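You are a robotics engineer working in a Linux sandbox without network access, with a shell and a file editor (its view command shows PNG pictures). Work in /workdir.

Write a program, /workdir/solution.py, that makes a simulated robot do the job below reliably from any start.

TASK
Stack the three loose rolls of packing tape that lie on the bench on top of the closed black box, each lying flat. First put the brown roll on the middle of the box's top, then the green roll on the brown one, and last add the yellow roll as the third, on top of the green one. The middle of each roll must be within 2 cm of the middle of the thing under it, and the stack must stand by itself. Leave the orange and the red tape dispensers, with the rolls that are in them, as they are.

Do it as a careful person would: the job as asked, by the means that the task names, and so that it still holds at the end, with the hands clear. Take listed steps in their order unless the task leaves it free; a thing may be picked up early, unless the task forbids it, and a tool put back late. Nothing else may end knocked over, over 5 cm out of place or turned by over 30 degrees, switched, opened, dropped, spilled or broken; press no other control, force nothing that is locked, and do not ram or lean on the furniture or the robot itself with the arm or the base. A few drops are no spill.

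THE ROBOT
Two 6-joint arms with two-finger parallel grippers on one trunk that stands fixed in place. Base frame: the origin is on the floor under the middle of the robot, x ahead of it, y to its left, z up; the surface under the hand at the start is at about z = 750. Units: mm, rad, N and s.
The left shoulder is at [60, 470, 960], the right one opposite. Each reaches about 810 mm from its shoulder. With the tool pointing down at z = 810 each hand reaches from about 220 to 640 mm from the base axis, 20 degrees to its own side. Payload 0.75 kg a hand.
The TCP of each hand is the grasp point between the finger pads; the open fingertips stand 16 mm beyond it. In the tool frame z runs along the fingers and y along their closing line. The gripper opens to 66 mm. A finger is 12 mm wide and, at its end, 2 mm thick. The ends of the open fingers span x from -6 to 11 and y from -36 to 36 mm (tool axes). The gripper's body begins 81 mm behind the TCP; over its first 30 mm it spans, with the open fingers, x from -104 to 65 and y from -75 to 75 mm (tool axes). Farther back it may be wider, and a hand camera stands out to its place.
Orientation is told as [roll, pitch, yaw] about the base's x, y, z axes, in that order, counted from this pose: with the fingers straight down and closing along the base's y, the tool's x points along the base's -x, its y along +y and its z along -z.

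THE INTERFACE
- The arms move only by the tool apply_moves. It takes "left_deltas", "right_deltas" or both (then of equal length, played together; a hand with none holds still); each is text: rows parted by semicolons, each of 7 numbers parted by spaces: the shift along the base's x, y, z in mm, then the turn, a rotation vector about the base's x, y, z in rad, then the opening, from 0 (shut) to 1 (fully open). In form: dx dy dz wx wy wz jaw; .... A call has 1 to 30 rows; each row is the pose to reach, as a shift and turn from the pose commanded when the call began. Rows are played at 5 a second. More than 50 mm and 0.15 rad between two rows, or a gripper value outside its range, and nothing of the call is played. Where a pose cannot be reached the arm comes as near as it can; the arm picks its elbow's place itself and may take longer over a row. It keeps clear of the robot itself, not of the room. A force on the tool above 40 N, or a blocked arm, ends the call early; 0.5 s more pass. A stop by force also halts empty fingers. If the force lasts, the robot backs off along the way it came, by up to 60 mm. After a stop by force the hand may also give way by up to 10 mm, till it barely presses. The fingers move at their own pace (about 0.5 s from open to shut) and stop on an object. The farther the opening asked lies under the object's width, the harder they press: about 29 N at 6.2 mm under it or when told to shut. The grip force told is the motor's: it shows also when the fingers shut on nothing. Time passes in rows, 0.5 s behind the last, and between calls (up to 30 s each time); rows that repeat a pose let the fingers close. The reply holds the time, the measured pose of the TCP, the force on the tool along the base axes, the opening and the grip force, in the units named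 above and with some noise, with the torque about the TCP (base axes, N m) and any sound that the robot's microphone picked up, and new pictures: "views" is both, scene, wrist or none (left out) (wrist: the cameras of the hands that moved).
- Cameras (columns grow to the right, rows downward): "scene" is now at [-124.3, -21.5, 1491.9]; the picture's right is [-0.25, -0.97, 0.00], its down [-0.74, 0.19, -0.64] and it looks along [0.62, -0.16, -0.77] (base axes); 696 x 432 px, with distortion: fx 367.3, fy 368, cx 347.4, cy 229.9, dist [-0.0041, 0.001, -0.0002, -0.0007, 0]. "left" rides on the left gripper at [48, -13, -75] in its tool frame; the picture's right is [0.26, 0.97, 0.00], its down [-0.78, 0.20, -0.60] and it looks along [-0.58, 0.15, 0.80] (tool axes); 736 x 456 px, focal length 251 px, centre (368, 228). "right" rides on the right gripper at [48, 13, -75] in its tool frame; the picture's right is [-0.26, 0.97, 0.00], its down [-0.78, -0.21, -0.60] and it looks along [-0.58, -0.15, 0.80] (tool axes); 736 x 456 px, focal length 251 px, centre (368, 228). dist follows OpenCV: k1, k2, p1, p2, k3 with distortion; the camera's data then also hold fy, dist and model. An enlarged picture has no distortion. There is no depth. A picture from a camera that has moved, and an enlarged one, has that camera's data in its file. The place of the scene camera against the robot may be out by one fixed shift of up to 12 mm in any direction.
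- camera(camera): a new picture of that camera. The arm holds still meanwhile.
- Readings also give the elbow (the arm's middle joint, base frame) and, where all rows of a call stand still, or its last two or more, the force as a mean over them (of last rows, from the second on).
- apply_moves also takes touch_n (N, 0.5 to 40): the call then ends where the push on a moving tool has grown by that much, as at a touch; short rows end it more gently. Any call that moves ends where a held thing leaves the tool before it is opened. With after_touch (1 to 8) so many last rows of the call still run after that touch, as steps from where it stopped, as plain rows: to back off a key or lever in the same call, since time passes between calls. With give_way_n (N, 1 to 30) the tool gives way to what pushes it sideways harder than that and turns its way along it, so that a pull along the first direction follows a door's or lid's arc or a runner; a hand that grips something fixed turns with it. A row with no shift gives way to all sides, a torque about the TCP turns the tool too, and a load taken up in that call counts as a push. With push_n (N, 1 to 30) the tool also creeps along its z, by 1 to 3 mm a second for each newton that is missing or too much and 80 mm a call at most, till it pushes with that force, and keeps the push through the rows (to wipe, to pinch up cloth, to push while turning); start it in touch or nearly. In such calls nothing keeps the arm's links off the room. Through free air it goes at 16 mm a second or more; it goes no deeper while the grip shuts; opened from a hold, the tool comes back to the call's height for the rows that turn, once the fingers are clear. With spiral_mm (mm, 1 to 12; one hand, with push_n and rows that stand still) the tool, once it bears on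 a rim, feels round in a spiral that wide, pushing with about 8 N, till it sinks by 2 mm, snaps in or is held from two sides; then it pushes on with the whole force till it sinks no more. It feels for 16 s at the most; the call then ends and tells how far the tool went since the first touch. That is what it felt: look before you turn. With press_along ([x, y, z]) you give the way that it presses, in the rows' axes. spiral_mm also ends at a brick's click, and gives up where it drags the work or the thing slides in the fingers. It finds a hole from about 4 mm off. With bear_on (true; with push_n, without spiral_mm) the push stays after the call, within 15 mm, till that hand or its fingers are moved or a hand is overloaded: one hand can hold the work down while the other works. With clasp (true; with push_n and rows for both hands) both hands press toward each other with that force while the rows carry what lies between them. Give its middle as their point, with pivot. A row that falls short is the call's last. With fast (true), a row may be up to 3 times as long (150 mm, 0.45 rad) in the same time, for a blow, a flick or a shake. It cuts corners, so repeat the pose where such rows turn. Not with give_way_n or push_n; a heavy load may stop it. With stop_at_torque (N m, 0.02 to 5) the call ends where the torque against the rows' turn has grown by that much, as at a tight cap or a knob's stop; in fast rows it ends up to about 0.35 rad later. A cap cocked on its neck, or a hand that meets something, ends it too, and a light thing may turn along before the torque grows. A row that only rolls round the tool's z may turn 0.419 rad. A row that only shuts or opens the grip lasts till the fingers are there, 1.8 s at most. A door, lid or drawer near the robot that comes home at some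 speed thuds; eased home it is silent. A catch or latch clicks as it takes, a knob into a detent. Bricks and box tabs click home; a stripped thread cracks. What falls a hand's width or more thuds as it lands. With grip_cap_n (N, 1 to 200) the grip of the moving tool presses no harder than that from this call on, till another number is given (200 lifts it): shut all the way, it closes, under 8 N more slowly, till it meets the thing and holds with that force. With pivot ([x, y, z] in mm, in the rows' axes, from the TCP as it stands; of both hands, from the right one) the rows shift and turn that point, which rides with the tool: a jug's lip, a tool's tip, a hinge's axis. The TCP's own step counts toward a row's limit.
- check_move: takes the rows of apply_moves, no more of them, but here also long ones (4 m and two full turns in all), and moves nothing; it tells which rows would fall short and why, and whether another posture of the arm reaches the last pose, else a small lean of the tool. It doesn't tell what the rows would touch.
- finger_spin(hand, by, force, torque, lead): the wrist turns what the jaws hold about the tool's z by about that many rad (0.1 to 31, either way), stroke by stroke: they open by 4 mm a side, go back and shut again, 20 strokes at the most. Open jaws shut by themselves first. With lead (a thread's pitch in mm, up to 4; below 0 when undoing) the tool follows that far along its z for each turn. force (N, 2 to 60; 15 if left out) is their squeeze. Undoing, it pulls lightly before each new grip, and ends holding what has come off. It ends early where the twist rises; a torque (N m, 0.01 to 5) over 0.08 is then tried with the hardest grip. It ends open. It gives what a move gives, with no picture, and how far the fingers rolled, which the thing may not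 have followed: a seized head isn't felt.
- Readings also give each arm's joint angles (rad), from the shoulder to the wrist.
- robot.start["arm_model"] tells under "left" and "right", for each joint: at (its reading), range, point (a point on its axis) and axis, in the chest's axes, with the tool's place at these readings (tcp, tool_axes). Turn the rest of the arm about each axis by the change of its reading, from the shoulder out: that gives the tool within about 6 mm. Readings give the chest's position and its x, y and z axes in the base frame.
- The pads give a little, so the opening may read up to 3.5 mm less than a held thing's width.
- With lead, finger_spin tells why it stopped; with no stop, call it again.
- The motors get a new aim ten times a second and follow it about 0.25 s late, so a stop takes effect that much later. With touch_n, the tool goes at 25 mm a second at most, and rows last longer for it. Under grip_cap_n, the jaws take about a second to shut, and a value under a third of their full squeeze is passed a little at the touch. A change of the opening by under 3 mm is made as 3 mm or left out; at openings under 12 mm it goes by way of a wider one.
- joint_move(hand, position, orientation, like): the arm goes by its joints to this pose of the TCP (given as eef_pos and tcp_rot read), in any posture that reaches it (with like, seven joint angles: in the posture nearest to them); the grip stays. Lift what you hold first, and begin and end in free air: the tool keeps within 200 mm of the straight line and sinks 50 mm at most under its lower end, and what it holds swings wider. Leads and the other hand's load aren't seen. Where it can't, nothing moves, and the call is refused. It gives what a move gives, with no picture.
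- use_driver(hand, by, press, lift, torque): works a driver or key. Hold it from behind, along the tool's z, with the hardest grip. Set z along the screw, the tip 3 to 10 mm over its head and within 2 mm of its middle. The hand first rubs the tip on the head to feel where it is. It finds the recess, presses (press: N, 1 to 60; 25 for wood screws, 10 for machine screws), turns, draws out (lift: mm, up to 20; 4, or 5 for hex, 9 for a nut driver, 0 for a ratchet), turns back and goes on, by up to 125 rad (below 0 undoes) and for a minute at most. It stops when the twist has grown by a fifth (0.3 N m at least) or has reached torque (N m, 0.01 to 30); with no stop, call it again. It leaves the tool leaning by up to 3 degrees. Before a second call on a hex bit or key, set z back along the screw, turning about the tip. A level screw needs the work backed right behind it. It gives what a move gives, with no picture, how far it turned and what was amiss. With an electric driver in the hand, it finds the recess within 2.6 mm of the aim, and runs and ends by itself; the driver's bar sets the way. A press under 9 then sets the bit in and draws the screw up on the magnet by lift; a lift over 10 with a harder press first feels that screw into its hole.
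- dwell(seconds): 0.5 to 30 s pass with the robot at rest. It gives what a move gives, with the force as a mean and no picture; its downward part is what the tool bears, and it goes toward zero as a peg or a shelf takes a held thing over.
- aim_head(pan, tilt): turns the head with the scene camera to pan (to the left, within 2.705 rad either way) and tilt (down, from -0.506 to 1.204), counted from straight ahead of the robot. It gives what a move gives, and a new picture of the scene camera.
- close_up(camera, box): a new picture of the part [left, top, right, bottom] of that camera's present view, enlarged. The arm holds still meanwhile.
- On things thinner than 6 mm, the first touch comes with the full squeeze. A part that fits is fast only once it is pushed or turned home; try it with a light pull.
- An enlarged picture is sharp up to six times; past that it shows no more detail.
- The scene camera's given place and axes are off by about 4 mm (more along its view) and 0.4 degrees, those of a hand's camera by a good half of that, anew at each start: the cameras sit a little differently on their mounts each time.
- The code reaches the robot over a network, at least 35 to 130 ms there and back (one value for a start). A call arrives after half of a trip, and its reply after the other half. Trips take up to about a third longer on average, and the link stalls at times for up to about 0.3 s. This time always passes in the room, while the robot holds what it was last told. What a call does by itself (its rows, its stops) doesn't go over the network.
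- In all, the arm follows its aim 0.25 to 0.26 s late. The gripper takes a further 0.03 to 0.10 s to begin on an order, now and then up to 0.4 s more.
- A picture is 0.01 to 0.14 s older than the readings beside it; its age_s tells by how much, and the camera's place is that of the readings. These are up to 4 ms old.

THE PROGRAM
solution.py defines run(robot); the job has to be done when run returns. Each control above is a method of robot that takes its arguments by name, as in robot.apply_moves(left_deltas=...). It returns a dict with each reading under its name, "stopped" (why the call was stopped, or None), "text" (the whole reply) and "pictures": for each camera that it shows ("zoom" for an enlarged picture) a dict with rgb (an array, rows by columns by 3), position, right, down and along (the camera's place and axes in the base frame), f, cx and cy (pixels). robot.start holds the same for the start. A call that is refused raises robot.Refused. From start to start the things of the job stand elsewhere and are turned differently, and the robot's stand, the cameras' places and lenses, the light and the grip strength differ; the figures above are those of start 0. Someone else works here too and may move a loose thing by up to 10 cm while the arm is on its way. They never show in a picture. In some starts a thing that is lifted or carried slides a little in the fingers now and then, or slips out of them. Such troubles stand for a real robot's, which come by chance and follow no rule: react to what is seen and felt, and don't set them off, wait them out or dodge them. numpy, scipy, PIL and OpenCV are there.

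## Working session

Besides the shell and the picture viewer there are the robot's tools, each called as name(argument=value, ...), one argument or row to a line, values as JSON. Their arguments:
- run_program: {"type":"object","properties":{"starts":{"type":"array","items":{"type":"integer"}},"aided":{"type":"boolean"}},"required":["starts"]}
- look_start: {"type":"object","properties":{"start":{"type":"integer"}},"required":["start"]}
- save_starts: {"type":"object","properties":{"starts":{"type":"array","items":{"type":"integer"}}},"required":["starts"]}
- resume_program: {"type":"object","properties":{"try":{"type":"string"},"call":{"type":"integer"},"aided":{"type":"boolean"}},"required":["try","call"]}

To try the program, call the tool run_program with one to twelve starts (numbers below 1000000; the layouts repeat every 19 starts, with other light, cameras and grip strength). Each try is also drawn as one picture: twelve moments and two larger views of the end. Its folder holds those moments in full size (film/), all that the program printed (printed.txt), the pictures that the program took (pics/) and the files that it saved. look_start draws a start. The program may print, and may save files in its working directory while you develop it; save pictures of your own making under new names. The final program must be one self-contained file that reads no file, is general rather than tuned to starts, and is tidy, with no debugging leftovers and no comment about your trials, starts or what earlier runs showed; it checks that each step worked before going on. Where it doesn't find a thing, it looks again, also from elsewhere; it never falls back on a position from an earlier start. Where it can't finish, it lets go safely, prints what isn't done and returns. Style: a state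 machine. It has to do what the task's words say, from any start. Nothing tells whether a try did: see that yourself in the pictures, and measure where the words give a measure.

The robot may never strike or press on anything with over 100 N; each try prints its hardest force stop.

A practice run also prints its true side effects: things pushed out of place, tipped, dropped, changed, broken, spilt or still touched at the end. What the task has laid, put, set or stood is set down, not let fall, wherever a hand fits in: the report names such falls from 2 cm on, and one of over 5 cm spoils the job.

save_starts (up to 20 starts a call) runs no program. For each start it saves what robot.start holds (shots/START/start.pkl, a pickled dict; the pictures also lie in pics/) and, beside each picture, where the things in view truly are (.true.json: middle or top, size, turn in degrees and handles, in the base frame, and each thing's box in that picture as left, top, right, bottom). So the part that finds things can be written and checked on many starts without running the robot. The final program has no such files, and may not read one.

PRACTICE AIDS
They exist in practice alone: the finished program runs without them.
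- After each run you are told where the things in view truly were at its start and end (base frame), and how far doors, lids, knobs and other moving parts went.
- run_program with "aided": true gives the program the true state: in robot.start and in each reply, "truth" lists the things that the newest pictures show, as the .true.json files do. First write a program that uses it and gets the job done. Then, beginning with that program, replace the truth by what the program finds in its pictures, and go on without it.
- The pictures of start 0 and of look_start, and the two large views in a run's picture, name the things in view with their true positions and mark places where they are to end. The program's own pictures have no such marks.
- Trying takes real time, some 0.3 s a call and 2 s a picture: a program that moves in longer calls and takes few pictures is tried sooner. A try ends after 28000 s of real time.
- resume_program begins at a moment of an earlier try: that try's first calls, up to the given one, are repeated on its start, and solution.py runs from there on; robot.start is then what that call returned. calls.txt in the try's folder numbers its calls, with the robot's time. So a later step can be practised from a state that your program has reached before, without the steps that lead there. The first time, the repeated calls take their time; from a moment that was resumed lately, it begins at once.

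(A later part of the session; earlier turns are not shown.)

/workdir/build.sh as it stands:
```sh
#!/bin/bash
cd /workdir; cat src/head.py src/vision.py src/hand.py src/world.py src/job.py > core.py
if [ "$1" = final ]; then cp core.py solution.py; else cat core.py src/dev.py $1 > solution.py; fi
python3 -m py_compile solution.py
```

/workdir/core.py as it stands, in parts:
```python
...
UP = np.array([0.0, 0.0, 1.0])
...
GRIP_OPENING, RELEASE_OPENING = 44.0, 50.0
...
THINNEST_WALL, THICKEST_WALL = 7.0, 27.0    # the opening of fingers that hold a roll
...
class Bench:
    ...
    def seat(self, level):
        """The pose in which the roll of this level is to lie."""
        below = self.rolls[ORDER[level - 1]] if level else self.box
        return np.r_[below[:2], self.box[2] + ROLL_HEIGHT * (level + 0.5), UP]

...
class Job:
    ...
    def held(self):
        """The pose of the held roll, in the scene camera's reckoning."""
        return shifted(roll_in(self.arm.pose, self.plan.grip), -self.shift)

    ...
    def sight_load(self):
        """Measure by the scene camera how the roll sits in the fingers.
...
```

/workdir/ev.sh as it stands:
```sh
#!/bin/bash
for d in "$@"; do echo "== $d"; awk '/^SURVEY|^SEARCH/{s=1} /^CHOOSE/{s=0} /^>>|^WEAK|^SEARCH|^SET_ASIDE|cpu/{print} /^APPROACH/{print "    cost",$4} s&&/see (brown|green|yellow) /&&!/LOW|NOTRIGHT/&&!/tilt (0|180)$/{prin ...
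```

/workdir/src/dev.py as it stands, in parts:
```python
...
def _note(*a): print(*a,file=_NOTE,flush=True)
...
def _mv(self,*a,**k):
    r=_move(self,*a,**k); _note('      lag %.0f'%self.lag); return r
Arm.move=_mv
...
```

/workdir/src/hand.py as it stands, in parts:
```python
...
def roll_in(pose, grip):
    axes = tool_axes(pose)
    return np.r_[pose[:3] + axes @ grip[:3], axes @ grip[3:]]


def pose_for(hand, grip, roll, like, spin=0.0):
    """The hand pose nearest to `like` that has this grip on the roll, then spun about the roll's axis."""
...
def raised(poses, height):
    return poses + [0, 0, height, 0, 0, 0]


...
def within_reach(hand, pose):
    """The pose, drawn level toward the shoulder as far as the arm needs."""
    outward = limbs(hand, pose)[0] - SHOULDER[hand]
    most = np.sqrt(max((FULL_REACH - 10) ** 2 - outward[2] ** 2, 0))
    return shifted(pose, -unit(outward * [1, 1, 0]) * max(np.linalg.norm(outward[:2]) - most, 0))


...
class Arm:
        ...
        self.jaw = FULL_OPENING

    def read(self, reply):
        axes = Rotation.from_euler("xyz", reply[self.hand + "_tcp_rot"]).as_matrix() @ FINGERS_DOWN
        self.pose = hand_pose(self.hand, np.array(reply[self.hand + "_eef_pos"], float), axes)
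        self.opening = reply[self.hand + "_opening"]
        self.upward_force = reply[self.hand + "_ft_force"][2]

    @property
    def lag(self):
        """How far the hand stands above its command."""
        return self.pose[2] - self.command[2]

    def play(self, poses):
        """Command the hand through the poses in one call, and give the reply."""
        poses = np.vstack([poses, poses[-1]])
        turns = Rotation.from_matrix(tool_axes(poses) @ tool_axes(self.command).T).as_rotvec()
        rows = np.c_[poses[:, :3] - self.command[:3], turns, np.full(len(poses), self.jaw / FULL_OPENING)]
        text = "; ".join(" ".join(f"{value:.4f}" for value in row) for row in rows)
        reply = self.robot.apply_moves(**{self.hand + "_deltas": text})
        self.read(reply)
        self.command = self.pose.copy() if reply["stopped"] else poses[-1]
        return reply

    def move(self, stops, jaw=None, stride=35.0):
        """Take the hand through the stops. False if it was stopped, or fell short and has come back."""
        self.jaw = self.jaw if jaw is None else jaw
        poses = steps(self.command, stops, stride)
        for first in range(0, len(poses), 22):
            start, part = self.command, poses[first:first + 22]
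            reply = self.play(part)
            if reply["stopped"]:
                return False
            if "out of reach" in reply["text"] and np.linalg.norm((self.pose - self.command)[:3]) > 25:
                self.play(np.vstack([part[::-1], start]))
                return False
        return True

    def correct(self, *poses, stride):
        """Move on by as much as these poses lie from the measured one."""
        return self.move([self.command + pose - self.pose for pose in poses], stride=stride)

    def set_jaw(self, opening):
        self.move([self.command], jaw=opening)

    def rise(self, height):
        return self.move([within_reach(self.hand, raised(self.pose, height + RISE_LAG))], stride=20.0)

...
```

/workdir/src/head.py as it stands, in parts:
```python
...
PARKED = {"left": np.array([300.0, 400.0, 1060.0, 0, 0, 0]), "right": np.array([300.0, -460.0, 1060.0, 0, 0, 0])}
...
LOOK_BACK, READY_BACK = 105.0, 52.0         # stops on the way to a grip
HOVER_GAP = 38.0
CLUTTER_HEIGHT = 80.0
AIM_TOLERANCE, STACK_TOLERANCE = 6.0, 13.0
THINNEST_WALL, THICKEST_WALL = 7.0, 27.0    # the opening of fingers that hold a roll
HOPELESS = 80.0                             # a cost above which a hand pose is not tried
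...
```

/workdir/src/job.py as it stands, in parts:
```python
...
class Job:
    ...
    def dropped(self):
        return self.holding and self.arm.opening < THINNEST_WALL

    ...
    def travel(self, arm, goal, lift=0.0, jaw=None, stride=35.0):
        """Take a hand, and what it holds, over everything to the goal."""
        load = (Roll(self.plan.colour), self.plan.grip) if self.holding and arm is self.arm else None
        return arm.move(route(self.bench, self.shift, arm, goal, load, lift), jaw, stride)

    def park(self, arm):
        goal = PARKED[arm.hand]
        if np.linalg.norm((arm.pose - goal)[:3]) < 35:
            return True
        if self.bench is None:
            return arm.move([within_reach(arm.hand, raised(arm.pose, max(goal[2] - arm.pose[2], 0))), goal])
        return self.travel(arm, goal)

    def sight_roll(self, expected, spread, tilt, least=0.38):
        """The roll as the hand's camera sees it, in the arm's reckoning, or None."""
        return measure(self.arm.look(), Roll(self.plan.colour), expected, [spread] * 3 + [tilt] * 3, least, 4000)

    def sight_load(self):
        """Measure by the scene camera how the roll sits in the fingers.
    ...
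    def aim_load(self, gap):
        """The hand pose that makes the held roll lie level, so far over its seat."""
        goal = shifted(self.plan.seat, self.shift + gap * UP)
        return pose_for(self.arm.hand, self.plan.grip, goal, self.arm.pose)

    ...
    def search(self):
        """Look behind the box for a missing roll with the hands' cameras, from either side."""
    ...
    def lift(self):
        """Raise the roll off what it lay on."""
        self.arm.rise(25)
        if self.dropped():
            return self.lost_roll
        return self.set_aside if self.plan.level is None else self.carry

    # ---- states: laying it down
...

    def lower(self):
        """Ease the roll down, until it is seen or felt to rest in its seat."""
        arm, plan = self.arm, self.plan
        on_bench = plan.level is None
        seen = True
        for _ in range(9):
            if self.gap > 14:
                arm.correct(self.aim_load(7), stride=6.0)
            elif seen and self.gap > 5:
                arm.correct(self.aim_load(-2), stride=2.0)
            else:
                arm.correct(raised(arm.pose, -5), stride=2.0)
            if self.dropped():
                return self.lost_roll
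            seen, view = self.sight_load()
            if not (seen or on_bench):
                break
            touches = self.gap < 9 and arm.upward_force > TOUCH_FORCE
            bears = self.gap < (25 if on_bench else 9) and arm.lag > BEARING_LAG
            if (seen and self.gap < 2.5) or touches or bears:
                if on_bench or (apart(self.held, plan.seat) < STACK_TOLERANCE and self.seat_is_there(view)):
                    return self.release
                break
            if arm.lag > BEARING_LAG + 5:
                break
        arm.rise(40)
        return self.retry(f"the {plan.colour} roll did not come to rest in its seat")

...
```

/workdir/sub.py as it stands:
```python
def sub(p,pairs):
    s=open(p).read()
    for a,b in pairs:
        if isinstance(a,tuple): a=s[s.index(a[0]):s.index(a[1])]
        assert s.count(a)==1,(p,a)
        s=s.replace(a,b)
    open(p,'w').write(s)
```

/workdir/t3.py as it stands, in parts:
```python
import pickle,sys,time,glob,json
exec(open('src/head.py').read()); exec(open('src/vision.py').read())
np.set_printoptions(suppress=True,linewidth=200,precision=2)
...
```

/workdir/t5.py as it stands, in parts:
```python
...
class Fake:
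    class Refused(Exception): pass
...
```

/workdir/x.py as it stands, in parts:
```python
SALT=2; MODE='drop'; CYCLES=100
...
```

```bash
cd /workdir; for d in runs/019_*; do grep -E "^CYCLE [0-9]" $d/notes.txt | sed -E 's/.*gap (\S+).*/\1/' | tr '\n' ' '; echo; done; awk '/^      lag/{printf " %s",$0; next}{printf "\n%s",$0}' runs/019_start29/notes.txt | sed 's/  */ /g' > /tmp/n29.txt; grep -E "reach|stopped" /tmp/n29.txt | cut -c1-200 | head; grep -E "move r.*\[ ?(29|30). -4" /tmp/n29.txt | cut -c1-100; grep -A9 "^CYCLE 60 " /tmp/n29.txt
```

```text
3 7 4 3 3 2 4 3 5 1 8 4 8 6 4 1 4 1 3 7 2 3 2 4 3 6 1 3 4 2 0 4 2 4 3 1 3 3 0 1 0 2 0 0 2 1 3 0 4 0 5 0 0 0 0 0 0 0 0 0 0 0 0 0 0 0 0 0 0 0 0 0 0 0 0 0 0 0 0 0 0 0 0 0 0 0 0 0 0 0 0 0 0 0 0 0 0 0 0 0 
5 2 2 4 3 4 3 3 5 5 2 3 2 5 5 4 4 3 3 3 5 3 0 2 7 2 5 2 2 4 3 2 5 4 3 3 5 0 0 0 0 0 0 0 0 0 0 0 0 0 0 0 0 0 0 0 0 0 0 0 0 0 0 0 0 0 0 0 0 0 0 0 0 0 0 0 0 0 0 0 0 0 0 0 0 0 0 0 0 0 0 0 0 0 0 0 0 0 0 0 
 338 move r t470.2 [ 378. -110. 979.] F [-5. -6. -4.] o 0.0 stopped in row 4 (right hand): the held thing left the tool; the commanded pose is now the measured one lag 0
 363 move r t500.9 [ 376. -169. 1199.] F [-15. -13. -15.] o 0.0 right hand out of reach, approached as far as the arm can: row 2 (row 2: joint 5 at its en lag 2
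 369 move r t508.6 [ 330. -216. 1243.] F [-13. -13. -22.] o 0.0 right hand out of reach, approached as far as the arm can: row 1 (row 1: joint 5 at its en lag -7
 374 move r t515.8 [ 277. -259. 1269.] F [ -8. -10. -21.] o 0.0 right hand out of reach, approached as far as the arm can: row 2 (row 2: joint 5 at its en lag -20
 375 move r t516.6 [ 277. -259. 1270.] F [1. 0. 5.] o 0.0 right hand out of reach, approached as far as the arm can: row 1 (row 1: joint 5 at its en
 381 move r t524.7 [ 263. -245. 1268.] F [ -8. -12. -22.] o 0.0 right hand out of reach, approached as far as the arm can: row 4 (row 4: joint 5 at its en
 389 move r t536.4 [ 236. -255. 1268.] F [-2. -6. -8.] o 0.0 right hand out of reach, approached as far as the arm can: row 1 (row 1: joint 5 at its en
 396 move r t545.8 [ 238. -224. 1258.] F [ -9. -11. -22.] o 0.0 right hand out of reach, approached as far as the arm can: row 2 (row 2: joint 5 at its en
 428 move r t589.3 [ 174. -218. 1257.] F [ -4. -10. -18.] o 0.0 right hand out of reach, approached as far as the arm can: row 1 (row 1: joint 5 at its en
 561 move r t768.5 [ 64. 123. 854.] F [ 0. -4. 8.] o 0.0 right hand out of reach, approached as far as the arm can: row 4 (row 4: the arm would mee
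CYCLE 60 ok moved 0 gap 0 F 0 tilt 0 off [-1. 7.] yaw -130.0 -86.0 slid 0
 479 move r t657.4 [ 128. -72. 1161.] F [ 1. 22. 15.] o 50.2 lag -71
 480 move r t658.8 [ 128. -72. 1161.] F [-1. 8. 2.] o 0.0 lag -71
 481 move r t660.4 [ 119. -36. 1114.] F [ 0. 21. 10.] o 0.0 lag -74
 482 see green scn [ 123.7 -2.8 1076.6] [-0.19 -0.13] d23 s0.12 NOTRIGHT LOW err [-237.3 57.2 154.6] true [361. -60. 922.] tilt 0
 482 see green scn [ 120.2 -4.6 1085. ] [ 0.51 -0.18] d23 s0.29 NOTRIGHT LOW err [-240.8 55.4 163. ] true [361. -60. 922.] tilt 0
 483 move r t663.0 [ 119. -48. 1145.] F [ -2. -22. -15.] o 0.0 lag -63
 484 move r t664.2 [ 123. -51. 1146.] F [ -2. -10. -12.] o 0.0 lag -71
 485 move r t665.4 [ 122. -51. 1146.] F [-1. -2. -6.] o 50.2 lag -70
CYCLE 61 ok moved 0 gap 0 F 0 tilt 0 off [-1. 7.] yaw -130.0 -86.0 slid 0
```

```bash
cd /workdir; python3 - <<'E'
import glob,re,numpy as np
Lg=[]
for d in glob.glob('/workdir/runs/01[2346]_*/notes.txt')+glob.glob('/workdir/runs/008_*/notes.txt'):
    Lg+=[int(l.split()[-1]) for l in open(d) if l.startswith('      lag')]
print(len(Lg),np.percentile(Lg,[0,.2,1,50,99,99.8,100]))
from sub import sub
sub('src/hand.py',[
('''            if "out of reach" in reply["text"] and np.linalg.norm((self.pose - self.command)[:3]) > 25:
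                self.play(np.vstack([part[::-1], start]))
                return False
        return True
''','''            if self.astray and "out of reach" in reply["text"]:
                self.play(np.vstack([part[::-1], start]))
                return False
        if self.astray:
            self.command = self.pose.copy()
        return True
'''),
('''    def play(self''','''    @property
    def astray(self):
        """Whether the hand is further from its command than friction and load explain."""
        return np.linalg.norm((self.pose - self.command)[:3]) > 36

    def play(self''')])
sub('src/dev.py',[("_note('      lag %.0f'%self.lag)","_note('      lag (%.0f) %.0f'%(np.linalg.norm((self.pose-self.command)[:3]),self.lag))")])
E
cat > kick.py <<'E'
_K={'n':0}
_print=print
def print(*a,**k):
    if 'file' in k: return _print(*a,**k)
    _note('>>',*a)
def _tl(t): return min(t['tilt'],180-t['tilt'])
def _HOOK(job,n):
    if not(n=='lower' and job.plan.level==1) or _K['n']>=CYCLES: return
    arm=job.arm; rng=_K.setdefault('g',np.random.default_rng(SALT+int(np.asarray(job.robot.start['pictures']['scene']['rgb']).sum())%2**31)); y0=arm.pose[5]
    def rolls():
        T=[t for t in _ST['T'] if t['name']=='tape roll']
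        g=[t for t in T if t['size'][0]>109 or max(t['size'])>109]; 
        G=min(T,key=lambda t:np.linalg.norm(np.array(t['centre'])-job.held[:3])); B=min([t for t in T if t is not G],key=lambda t:np.linalg.norm(np.array(t['centre'])-job.bench.rolls['brown'][:3]))
        return np.array(G['centre']),np.array(B['centre']),G,B
    _,b0,_,B0=rolls(); yaw0=B0['yaw']
    def check(phase,ok=True):
        nonlocal b0,yaw0
        g,b,G,B=rolls(); moved=np.linalg.norm(b-b0); turned=abs((B['yaw']-yaw0+180)%360-180); b0,yaw0=b,B['yaw']
        if not ok or moved>3 or turned>4 or _tl(G)>3:
            _note('KICK',_K['n'],phase,f'moved {moved:.0f} turned {turned:.0f} tilt {_tl(G)} gap {g[2]-b[2]-48:.0f} ok {ok}')
            if not ok or moved>6 or _tl(G)>3:
                if arm.opening>THICKEST_WALL or arm.opening<THINNEST_WALL: job.holding=False; arm.set_jaw(RELEASE_OPENING)
                arm.rise(60); raise job.robot.Refused('kick')
    def go(gap,stride,spin=0.,off=0.):
        g,b,_,_=rolls(); d=b+[0,0,48+gap]-g+off
        r=roll_in(arm.pose,job.plan.grip); goal=np.r_[r[:3]+d,UP]
        check('move',arm.correct(pose_for(arm.hand,job.plan.grip,goal,arm.pose,spin),stride=stride))
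    while _K['n']<CYCLES:
        _K['n']+=1; job.setbacks=0
        off=np.r_[rng.normal(size=2)*1.3,0]
        go(26,15,y0+rng.uniform(-.25,.25)-arm.pose[5],off); go(10,6,0.,off)
        for _ in range(4):
            g,b,G,B=rolls()
            if g[2]-b[2]-48<=5: break
            go(3,2,0.,off)
        g,b,G,B=rolls(); gap=g[2]-b[2]-48
        arm.set_jaw(RELEASE_OPENING); job.robot.dwell(seconds=0.5); g1,b,G1,B=rolls(); slid=np.linalg.norm((g1-g)[:2]); turn=abs((G1['yaw']-G['yaw']+180)%360-180)
        _note('CYCLE',_K['n'],f'gap {gap:.0f} slid {slid:.0f} turn {turn:.0f}')
        check('release',slid<5 and turn<8)
        arm.correct(raised(arm.pose,-gap-1),stride=3); arm.set_jaw(0); check('regrip',THINNEST_WALL<arm.opening<THICKEST_WALL)
        arm.rise(14); check('lift',THINNEST_WALL<arm.opening)
        if _K['n']%5==0: job.sight_load()
    go(22,10); job.sight_load()
E
(echo "SALT=3; CYCLES=100"; cat kick.py) > x.py; ./build.sh x.py
cat > kst.py <<'E'
import sys,re,numpy as np
G=[];S=[]
for d in sys.argv[1:]:
    for l in open(d+'/notes.txt'):
        if l.startswith('KICK'): print(d[5:],l.strip(),'|',last)
        m=re.match(r'CYCLE \d+ gap (\S+) slid (\S+)',l)
        if m: G.append(max(int(m[1]),0)); S.append(int(m[2])); last=l.strip()
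print(len(G),'gap',np.bincount(G),'slid',np.bincount(S))
E
```

```text
1595 [-35.    -30.    -25.06    2.     10.     13.812  19.   ]
```

run_program(
  starts=[29,20,21,22],
  aided=true,
)

```text
start 29: the program ran to its end; ended at 1648 s after 1159 calls; force stops 0; side effects: none; picture: runs/020_start29/film.png
truly, at the start (base frame, mm): tape roll middle [390.0, 140.0, 774.0], turned -90.0 degrees; tape box middle [369.0, -79.0, 800.0], turned -175.0 degrees; tape roll middle [380.0, -230.0, 774.0], turned -90.0 degrees; tape roll middle [580.0, -200.0, 774.0], turned -90.0 degrees; tape dispenser middle [403.0, -417.0, 783.0], turned 3.0 degrees; tape dispenser middle [724.0, -585.0, 783.0], turned -142.0 degrees; green tape roll middle [381.0, -452.0, 784.0], turned to -0.0 degrees (shut 0.0, open 360.0); anti-slip strip pack middle [292.0, -415.0, 757.0], turned -89.0 degrees; used tape strip middle [693.0, 96.0, 768.0], its own corners [[713.0, -29.0, 750.0], [708.0, 222.0, 791.0], [670.0, 221.0, 777.0], [675.0, -30.0, 750.0]], 100% lying open; shoe box middle [462.0, -607.0, 790.0], turned -90.0 degrees; stretch film roll middle [525.0, -619.0, 776.0], turned -120.0 degrees
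truly, at the end (base frame, mm): tape roll middle [367.0, -77.0, 874.0], turned -76.0 degrees; tape box middle [369.0, -79.0, 800.0], turned -175.0 degrees; tape roll middle [368.0, -77.0, 922.0], turned 61.0 degrees; tape roll middle [369.0, -79.0, 970.0], turned -41.0 degrees; tape dispenser middle [403.0, -417.0, 783.0], turned 3.0 degrees; tape dispenser middle [724.0, -585.0, 783.0], turned -142.0 degrees; green tape roll middle [381.0, -452.0, 784.0], turned to -0.0 degrees (shut 0.0, open 360.0); anti-slip strip pack middle [292.0, -415.0, 757.0], turned -89.0 degrees; shoe box middle [462.0, -607.0, 790.0], turned -90.0 degrees; stretch film roll middle [525.0, -619.0, 776.0], turned -120.0 degrees
truly, parts that move: green tape roll turns from 0 (shut) to 360 (open) degrees: -0 at the start, -0 to -0 on the way, -0 at the end; yellow tape roll turns from 0 (shut) to 360 (open) degrees: -0 at the start, -0 to -0 on the way, -0 at the end; tare key slides from 0 (shut) to 3 (open) mm: -0 at the start, -0 to -0 on the way, -0 at the end; scale power key slides from 0 (shut) to 3 (open) mm: -0 at the start, -0 to -0 on the way, -0 at the end; printer power key slides from 0 (shut) to 3 (open) mm: -0 at the start, -0 to -0 on the way, -0 at the end

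start 20: the program ran to its end; ended at 1670 s after 1193 calls; force stops 0; side effects: none; picture: runs/020_start20/film.png
truly, at the start (base frame, mm): tape roll middle [340.0, 140.0, 774.0], turned -90.0 degrees; tape box middle [315.0, -56.0, 800.0], turned 158.0 degrees; tape roll middle [330.0, -230.0, 774.0], turned -90.0 degrees; tape roll middle [530.0, -200.0, 774.0], turned -90.0 degrees; tape dispenser middle [376.0, -377.0, 783.0], turned 89.0 degrees; tape dispenser middle [631.0, -374.0, 783.0], turned -63.0 degrees; green tape roll middle [410.0, -401.0, 784.0], turned to -0.0 degrees (shut 0.0, open 360.0); anti-slip strip pack middle [242.0, -415.0, 757.0], turned -89.0 degrees; yellow tape roll middle [592.0, -367.0, 784.0], turned to -0.0 degrees (shut 0.0, open 360.0); used tape strip middle [643.0, 96.0, 768.0], its own corners [[663.0, -29.0, 750.0], [658.0, 222.0, 791.0], [620.0, 221.0, 777.0], [625.0, -30.0, 750.0]], 100% lying open; shoe box middle [412.0, -607.0, 790.0], turned -90.0 degrees; stretch film roll middle [475.0, -619.0, 776.0], turned -120.0 degrees
truly, at the end (base frame, mm): tape roll middle [316.0, -66.0, 874.0], turned -149.0 degrees; tape box middle [315.0, -56.0, 800.0], turned 158.0 degrees; tape roll middle [315.0, -67.0, 922.0], turned -138.0 degrees; tape roll middle [317.0, -67.0, 970.0], turned -84.0 degrees; tape dispenser middle [376.0, -377.0, 783.0], turned 89.0 degrees; tape dispenser middle [631.0, -374.0, 783.0], turned -63.0 degrees; green tape roll middle [410.0, -401.0, 784.0], turned to -0.0 degrees (shut 0.0, open 360.0); anti-slip strip pack middle [242.0, -415.0, 757.0], turned -89.0 degrees; shoe box middle [412.0, -607.0, 790.0], turned -90.0 degrees; stretch film roll middle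 [475.0, -619.0, 776.0], turned -120.0 degrees; yellow tape roll middle [592.0, -367.0, 784.0], turned to -0.0 degrees (shut 0.0, open 360.0)
truly, parts that move: green tape roll turns from 0 (shut) to 360 (open) degrees: -0 at the start, -0 to -0 on the way, -0 at the end; yellow tape roll turns from 0 (shut) to 360 (open) degrees: -0 at the start, -0 to -0 on the way, -0 at the end; tare key slides from 0 (shut) to 3 (open) mm: -0 at the start, -0 to -0 on the way, -0 at the end; scale power key slides from 0 (shut) to 3 (open) mm: -0 at the start, -0 to -0 on the way, -0 at the end; printer power key slides from 0 (shut) to 3 (open) mm: -0 at the start, -0 to -0 on the way, -0 at the end

start 21: the program ran to its end; ended at 1601 s after 1170 calls; force stops 0; side effects: none; picture: runs/020_start21/film.png
truly, at the start (base frame, mm): tape roll middle [340.0, 190.0, 774.0], turned -90.0 degrees; tape box middle [319.0, -17.0, 800.0], turned -72.0 degrees; tape roll middle [330.0, -180.0, 774.0], turned -90.0 degrees; tape roll middle [530.0, -150.0, 774.0], turned -90.0 degrees; tape dispenser middle [374.0, -348.0, 783.0], turned -100.0 degrees; tape dispenser middle [651.0, -331.0, 783.0], turned 9.0 degrees; green tape roll middle [344.0, -319.0, 784.0], turned to -0.0 degrees (shut 0.0, open 360.0); anti-slip strip pack middle [242.0, -365.0, 757.0], turned -88.0 degrees; used tape strip middle [642.0, 146.0, 768.0], its own corners [[663.0, 21.0, 750.0], [658.0, 272.0, 791.0], [620.0, 271.0, 777.0], [625.0, 20.0, 750.0]], 100% lying open
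truly, at the end (base frame, mm): tape roll middle [321.0, -17.0, 874.0], turned -54.0 degrees; tape box middle [319.0, -17.0, 800.0], turned -72.0 degrees; tape roll middle [322.0, -17.0, 922.0], turned -135.0 degrees; tape roll middle [324.0, -17.0, 970.0], turned -55.0 degrees; tape dispenser middle [375.0, -353.0, 783.0], turned -99.0 degrees; tape dispenser middle [651.0, -331.0, 783.0], turned 9.0 degrees; green tape roll middle [345.0, -325.0, 784.0], turned to -0.6 degrees (shut 0.0, open 360.0); shoe box middle [412.0, -557.0, 790.0], turned -90.0 degrees; anti-slip strip pack middle [242.0, -365.0, 757.0], turned -88.0 degrees; stretch film roll middle [475.0, -569.0, 776.0], turned -120.0 degrees; yellow tape roll middle [633.0, -367.0, 784.0], turned to -0.0 degrees (shut 0.0, open 360.0)
truly, parts that move: green tape roll turns from 0 (shut) to 360 (open) degrees: -0 at the start, -0.6 to -0 on the way, -0.6 at the end; yellow tape roll turns from 0 (shut) to 360 (open) degrees: -0 at the start, -0 to -0 on the way, -0 at the end; tare key slides from 0 (shut) to 3 (open) mm: -0 at the start, -0 to -0 on the way, -0 at the end; scale power key slides from 0 (shut) to 3 (open) mm: -0 at the start, -0 to -0 on the way, -0 at the end; printer power key slides from 0 (shut) to 3 (open) mm: -0 at the start, -0 to -0 on the way, -0 at the end

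start 22: the program ran to its end; ended at 1675 s after 1215 calls; force stops 0; side effects: none; picture: runs/020_start22/film.png
truly, at the start (base frame, mm): tape roll middle [390.0, 140.0, 774.0], turned -90.0 degrees; tape box middle [355.0, -65.0, 800.0], turned -137.0 degrees; tape roll middle [380.0, -230.0, 774.0], turned -90.0 degrees; tape roll middle [580.0, -200.0, 774.0], turned -90.0 degrees; tape dispenser middle [478.0, -413.0, 783.0], turned -4.0 degrees; tape dispenser middle [744.0, -512.0, 783.0], turned -26.0 degrees; anti-slip strip pack middle [292.0, -415.0, 757.0], turned -89.0 degrees; green tape roll middle [452.0, -445.0, 784.0], turned to -0.0 degrees (shut 0.0, open 360.0)
truly, at the end (base frame, mm): tape roll middle [356.0, -65.0, 874.0], turned -145.0 degrees; tape box middle [355.0, -65.0, 800.0], turned -137.0 degrees; tape roll middle [356.0, -67.0, 922.0], turned -124.0 degrees; tape roll middle [359.0, -67.0, 970.0], turned -55.0 degrees; tape dispenser middle [478.0, -413.0, 783.0], turned -4.0 degrees; tape dispenser middle [744.0, -512.0, 783.0], turned -26.0 degrees; anti-slip strip pack middle [292.0, -415.0, 757.0], turned -89.0 degrees; green tape roll middle [452.0, -445.0, 784.0], turned to -0.0 degrees (shut 0.0, open 360.0); shoe box middle [462.0, -607.0, 790.0], turned -90.0 degrees; stretch film roll middle [525.0, -619.0, 776.0], turned -120.0 degrees
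truly, parts that move: green tape roll turns from 0 (shut) to 360 (open) degrees: -0 at the start, -0 to -0 on the way, -0 at the end; yellow tape roll turns from 0 (shut) to 360 (open) degrees: -0 at the start, -0 to -0 on the way, -0 at the end; tare key slides from 0 (shut) to 3 (open) mm: -0 at the start, -0 to -0 on the way, -0 at the end; scale power key slides from 0 (shut) to 3 (open) mm: -0 at the start, -0 to -0 on the way, -0 at the end; printer power key slides from 0 (shut) to 3 (open) mm: -0 at the start, -0 to -0 on the way, -0 at the end
```

```bash
cd /workdir; python3 kst.py runs/020_*; grep -h "^>>" runs/020_*/notes.txt | grep -v taking | sort | uniq -c; grep -ho "lag ([0-9]*)" runs/020_*/notes.txt | tr -d 'lag ()' | sort -n | tail -5 | tr '\n' ' '
```

```text
020_start20 KICK 7 move moved 0 turned 0 tilt 4 gap 5 ok True | CYCLE 6 gap 2 slid 0 turn 0
020_start20 KICK 16 regrip moved 0 turned 0 tilt 0 gap 0 ok False | CYCLE 16 gap 7 slid 1 turn 0
020_start20 KICK 28 lift moved 0 turned 0 tilt 6 gap 5 ok True | CYCLE 28 gap 4 slid 1 turn 0
020_start20 KICK 44 regrip moved 0 turned 0 tilt 0 gap 0 ok False | CYCLE 44 gap 5 slid 1 turn 0
020_start20 KICK 55 move moved 0 turned 0 tilt 4 gap 34 ok True | CYCLE 54 gap 2 slid 0 turn 0
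020_start20 KICK 59 regrip moved 4 turned 2 tilt 12 gap 10 ok True | CYCLE 59 gap 7 slid 1 turn 0
020_start20 KICK 63 lift moved 1 turned 0 tilt 0 gap 0 ok False | CYCLE 63 gap 4 slid 1 turn 0
020_start20 KICK 65 regrip moved 160 turned 134 tilt 4 gap 70 ok True | CYCLE 65 gap 2 slid 0 turn 0
020_start20 KICK 76 lift moved 0 turned 0 tilt 4 gap 18 ok True | CYCLE 76 gap 1 slid 0 turn 0
020_start20 KICK 85 regrip moved 0 turned 1 tilt 0 gap 0 ok False | CYCLE 85 gap 5 slid 1 turn 0
020_start20 KICK 97 regrip moved 12 turned 11 tilt 5 gap 6 ok True | CYCLE 97 gap 4 slid 0 turn 0
020_start21 KICK 4 regrip moved 13 turned 13 tilt 1 gap 1 ok True | CYCLE 4 gap 3 slid 1 turn 1
020_start21 KICK 5 regrip moved 4 turned 5 tilt 0 gap 0 ok True | CYCLE 5 gap 2 slid 1 turn 0
020_start21 KICK 27 lift moved 1 turned 0 tilt 0 gap 0 ok False | CYCLE 27 gap 1 slid 1 turn 0
020_start21 KICK 31 move moved 0 turned 0 tilt 4 gap 37 ok True | CYCLE 30 gap 2 slid 1 turn 0
020_start21 KICK 43 lift moved 0 turned 0 tilt 4 gap 14 ok True | CYCLE 43 gap 4 slid 1 turn 1
020_start21 KICK 60 regrip moved 0 turned 0 tilt 0 gap 0 ok False | CYCLE 60 gap 3 slid 0 turn 0
020_start21 KICK 76 regrip moved 0 turned 0 tilt 0 gap 0 ok False | CYCLE 76 gap 5 slid 1 turn 0
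020_start21 KICK 93 regrip moved 0 turned 0 tilt 0 gap 0 ok False | CYCLE 93 gap 3 slid 0 turn 0
020_start22 KICK 5 regrip moved 69 turned 61 tilt 1 gap 3 ok True | CYCLE 5 gap 2 slid 0 turn 0
020_start22 KICK 15 regrip moved 12 turned 10 tilt 0 gap 1 ok True | CYCLE 15 gap 4 slid 0 turn 0
020_start22 KICK 35 regrip moved 22 turned 25 tilt 1 gap 0 ok True | CYCLE 35 gap 4 slid 1 turn 0
020_start22 KICK 53 lift moved 0 turned 0 tilt 0 gap 0 ok False | CYCLE 53 gap 2 slid 0 turn 0
020_start22 KICK 63 regrip moved 0 turned 0 tilt 0 gap 0 ok False | CYCLE 63 gap 5 slid 0 turn 0
020_start22 KICK 81 regrip moved 48 turned 51 tilt 3 gap 1 ok True | CYCLE 81 gap 5 slid 1 turn 1
020_start29 KICK 19 regrip moved 0 turned 0 tilt 0 gap 0 ok False | CYCLE 19 gap 3 slid 1 turn 0
020_start29 KICK 30 move moved 0 turned 0 tilt 4 gap 29 ok True | CYCLE 29 gap 6 slid 1 turn 0
020_start29 KICK 31 lift moved 0 turned 0 tilt 0 gap 0 ok False | CYCLE 31 gap 3 slid 1 turn 0
020_start29 KICK 47 lift moved 0 turned 0 tilt 0 gap 0 ok False | CYCLE 47 gap 3 slid 1 turn 0
020_start29 KICK 54 lift moved 47 turned 18 tilt 2 gap 11 ok True | CYCLE 54 gap 3 slid 0 turn 0
020_start29 KICK 75 regrip moved 65 turned 77 tilt 2 gap 5 ok True | CYCLE 75 gap 6 slid 1 turn 0
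020_start29 KICK 96 move moved 0 turned 0 tilt 4 gap 4 ok True | CYCLE 95 gap 5 slid 1 turn 0
395 gap [ 11  43  64 102  68  68  16  15   5   3] slid [160 219  13   2   1]
      1 >> done; off the middle by brown 1 mm, green 1 mm, yellow 2 mm
      1 >> done; off the middle by brown 1 mm, green 2 mm, yellow 4 mm
      1 >> done; off the middle by brown 4 mm, green 1 mm, yellow 2 mm
      1 >> done; off the middle by brown 9 mm, green 2 mm, yellow 2 mm
      8 >> the brown roll no longer lies well in the stack
      1 >> the fingers did not get hold of the brown roll
      3 >> the green roll slipped out of the fingers
     31 >> the robot refused a call (kick)
      1 >> the seat of the green roll is not where it was
25 25 26 26 27 
```

```bash
cd /workdir; python3 - <<'E'
import glob,re,numpy as np
D=[]
for d in glob.glob('/workdir/runs/020_*/notes.txt'):
    st=''
    for l in open(d):
        if l[0] not in ' >WKC' or l.startswith('CLEAR') or l.startswith('CHOOSE') or l.startswith('CARRY'): st=l.split()[0]
        m=re.search(r'lag \((\d+)\)',l)
        if m and st=='CLEAR_VIEW': D.append(int(m[1]))
print(len(D),np.bincount(D))
from sub import sub
sub('src/hand.py',[
('''            if self.astray and "out of reach" in reply["text"]:''','''            if "out of reach" in reply["text"] and self.shortfall > 25:'''),
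('''        if self.astray:
            self.command = self.pose.copy()
''',''),
(('''    @property
    def astray''','''    def play(self'''),'''    @property
    def shortfall(self):
        """How far the hand stands from its command."""
        return np.linalg.norm((self.pose - self.command)[:3])

''')])
sub('src/job.py',[
(("    def park(self, arm):","    def sight_roll("),'''    def park(self, arm):
        """Take a hand aside. There it hangs free, so a large shortfall means that the command has drifted."""
        goal = PARKED[arm.hand]
        if np.linalg.norm((arm.pose - goal)[:3]) < 35:
            return True
        if self.bench is None:
            return arm.move([within_reach(arm.hand, raised(arm.pose, max(goal[2] - arm.pose[2], 0))), goal])
        arrived = self.travel(arm, goal)
        if arrived and arm.shortfall > 20:
            arm.command = arm.pose.copy()
        return arrived

'''),
(('''    def lower(self):''','''            if self.dropped():
                return self.lost_roll
            seen, view = self.sight_load()
            if not (seen or on_bench)'''),'''    def lower(self):
        """Ease the roll down, until it is seen or felt to be in its seat."""
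        arm, plan = self.arm, self.plan
        on_bench = plan.level is None
        goal, low_enough = GAPS_ON_ROLL if plan.level else GAPS_ON_FLAT
        seen = True
        for _ in range(9):
            if self.gap > goal + 15:
                arm.correct(self.aim_load(goal + 8), stride=6.0)
            else:
                arm.correct(self.aim_load(goal) if seen else raised(arm.pose, -6), stride=2.0)
'''),
("(seen and self.gap < 2.5)","(seen and self.gap < low_enough)"),
])
sub('src/head.py',[("HOVER_GAP = 38.0\n",'''HOVER_GAP = 38.0
GAPS_ON_FLAT = (-2.0, 2.5)                  # the gap to aim at when laying, and the largest to let go at
GAPS_ON_ROLL = (4.0, 6.5)                   # a gripped roll must not squeeze the one under it aside
''')])
E
./ev.sh runs/017_start28 | grep -v -E "SEARCH|thud" | sed -n '16,60p'
```

```text
72 [ 1  0  6 12 14 10 17  8  4]
WEAK slide 1.5
>> the brown roll slipped out of the fingers
 116 see brown scn [393.8 263.1 800.2] [-0.81 0.58] d6 s0.56 err [-10.2 8.1 -0.8] true [404. 255. 801.] tilt 90
>> taking the brown roll with the left hand
 cost 7.9
>> the hand was stopped on its way to the brown roll
>> the hand was stopped on its way to the brown roll
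 131 see brown scn [393.2 262.8 800.8] [ 0.81 -0.59] d6 s0.55 err [-10.8 7.8 -0.2] true [404. 255. 801.] tilt 90
>> taking the brown roll with the left hand
 cost 8.5
>> the hand did not come to rest over the brown roll
>> the left hand was stopped on its way aside
>> the left hand was stopped on its way aside
>> taking the brown roll with the left hand
 cost 4.8
>> the fingers did not get hold of the brown roll
>> taking the brown roll with the left hand
 cost 4.8
>> the fingers did not get hold of the brown roll
>> taking the brown roll with the left hand
 cost 4.8
>> the fingers did not get hold of the brown roll
>> taking the brown roll with the left hand
 cost 4.8
>> the fingers did not get hold of the brown roll
>> taking the brown roll with the left hand
 cost 4.8
 261 move l t380.9 [368. 244. 801.] F [-13. 7. 1.] o 44.1 stopped in row 7 (left hand): the force on the tool passed its limit at 40 N (the readings a
>> the fingers did not get hold of the brown roll
>> taking the brown roll with the left hand
 cost 4.9
>> taking the green roll with the right hand
 cost 3.6
>> taking the yellow roll with the right hand
 cost 2.5
>> done; off the middle by brown 2 mm, green 2 mm, yellow 2 mm
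```

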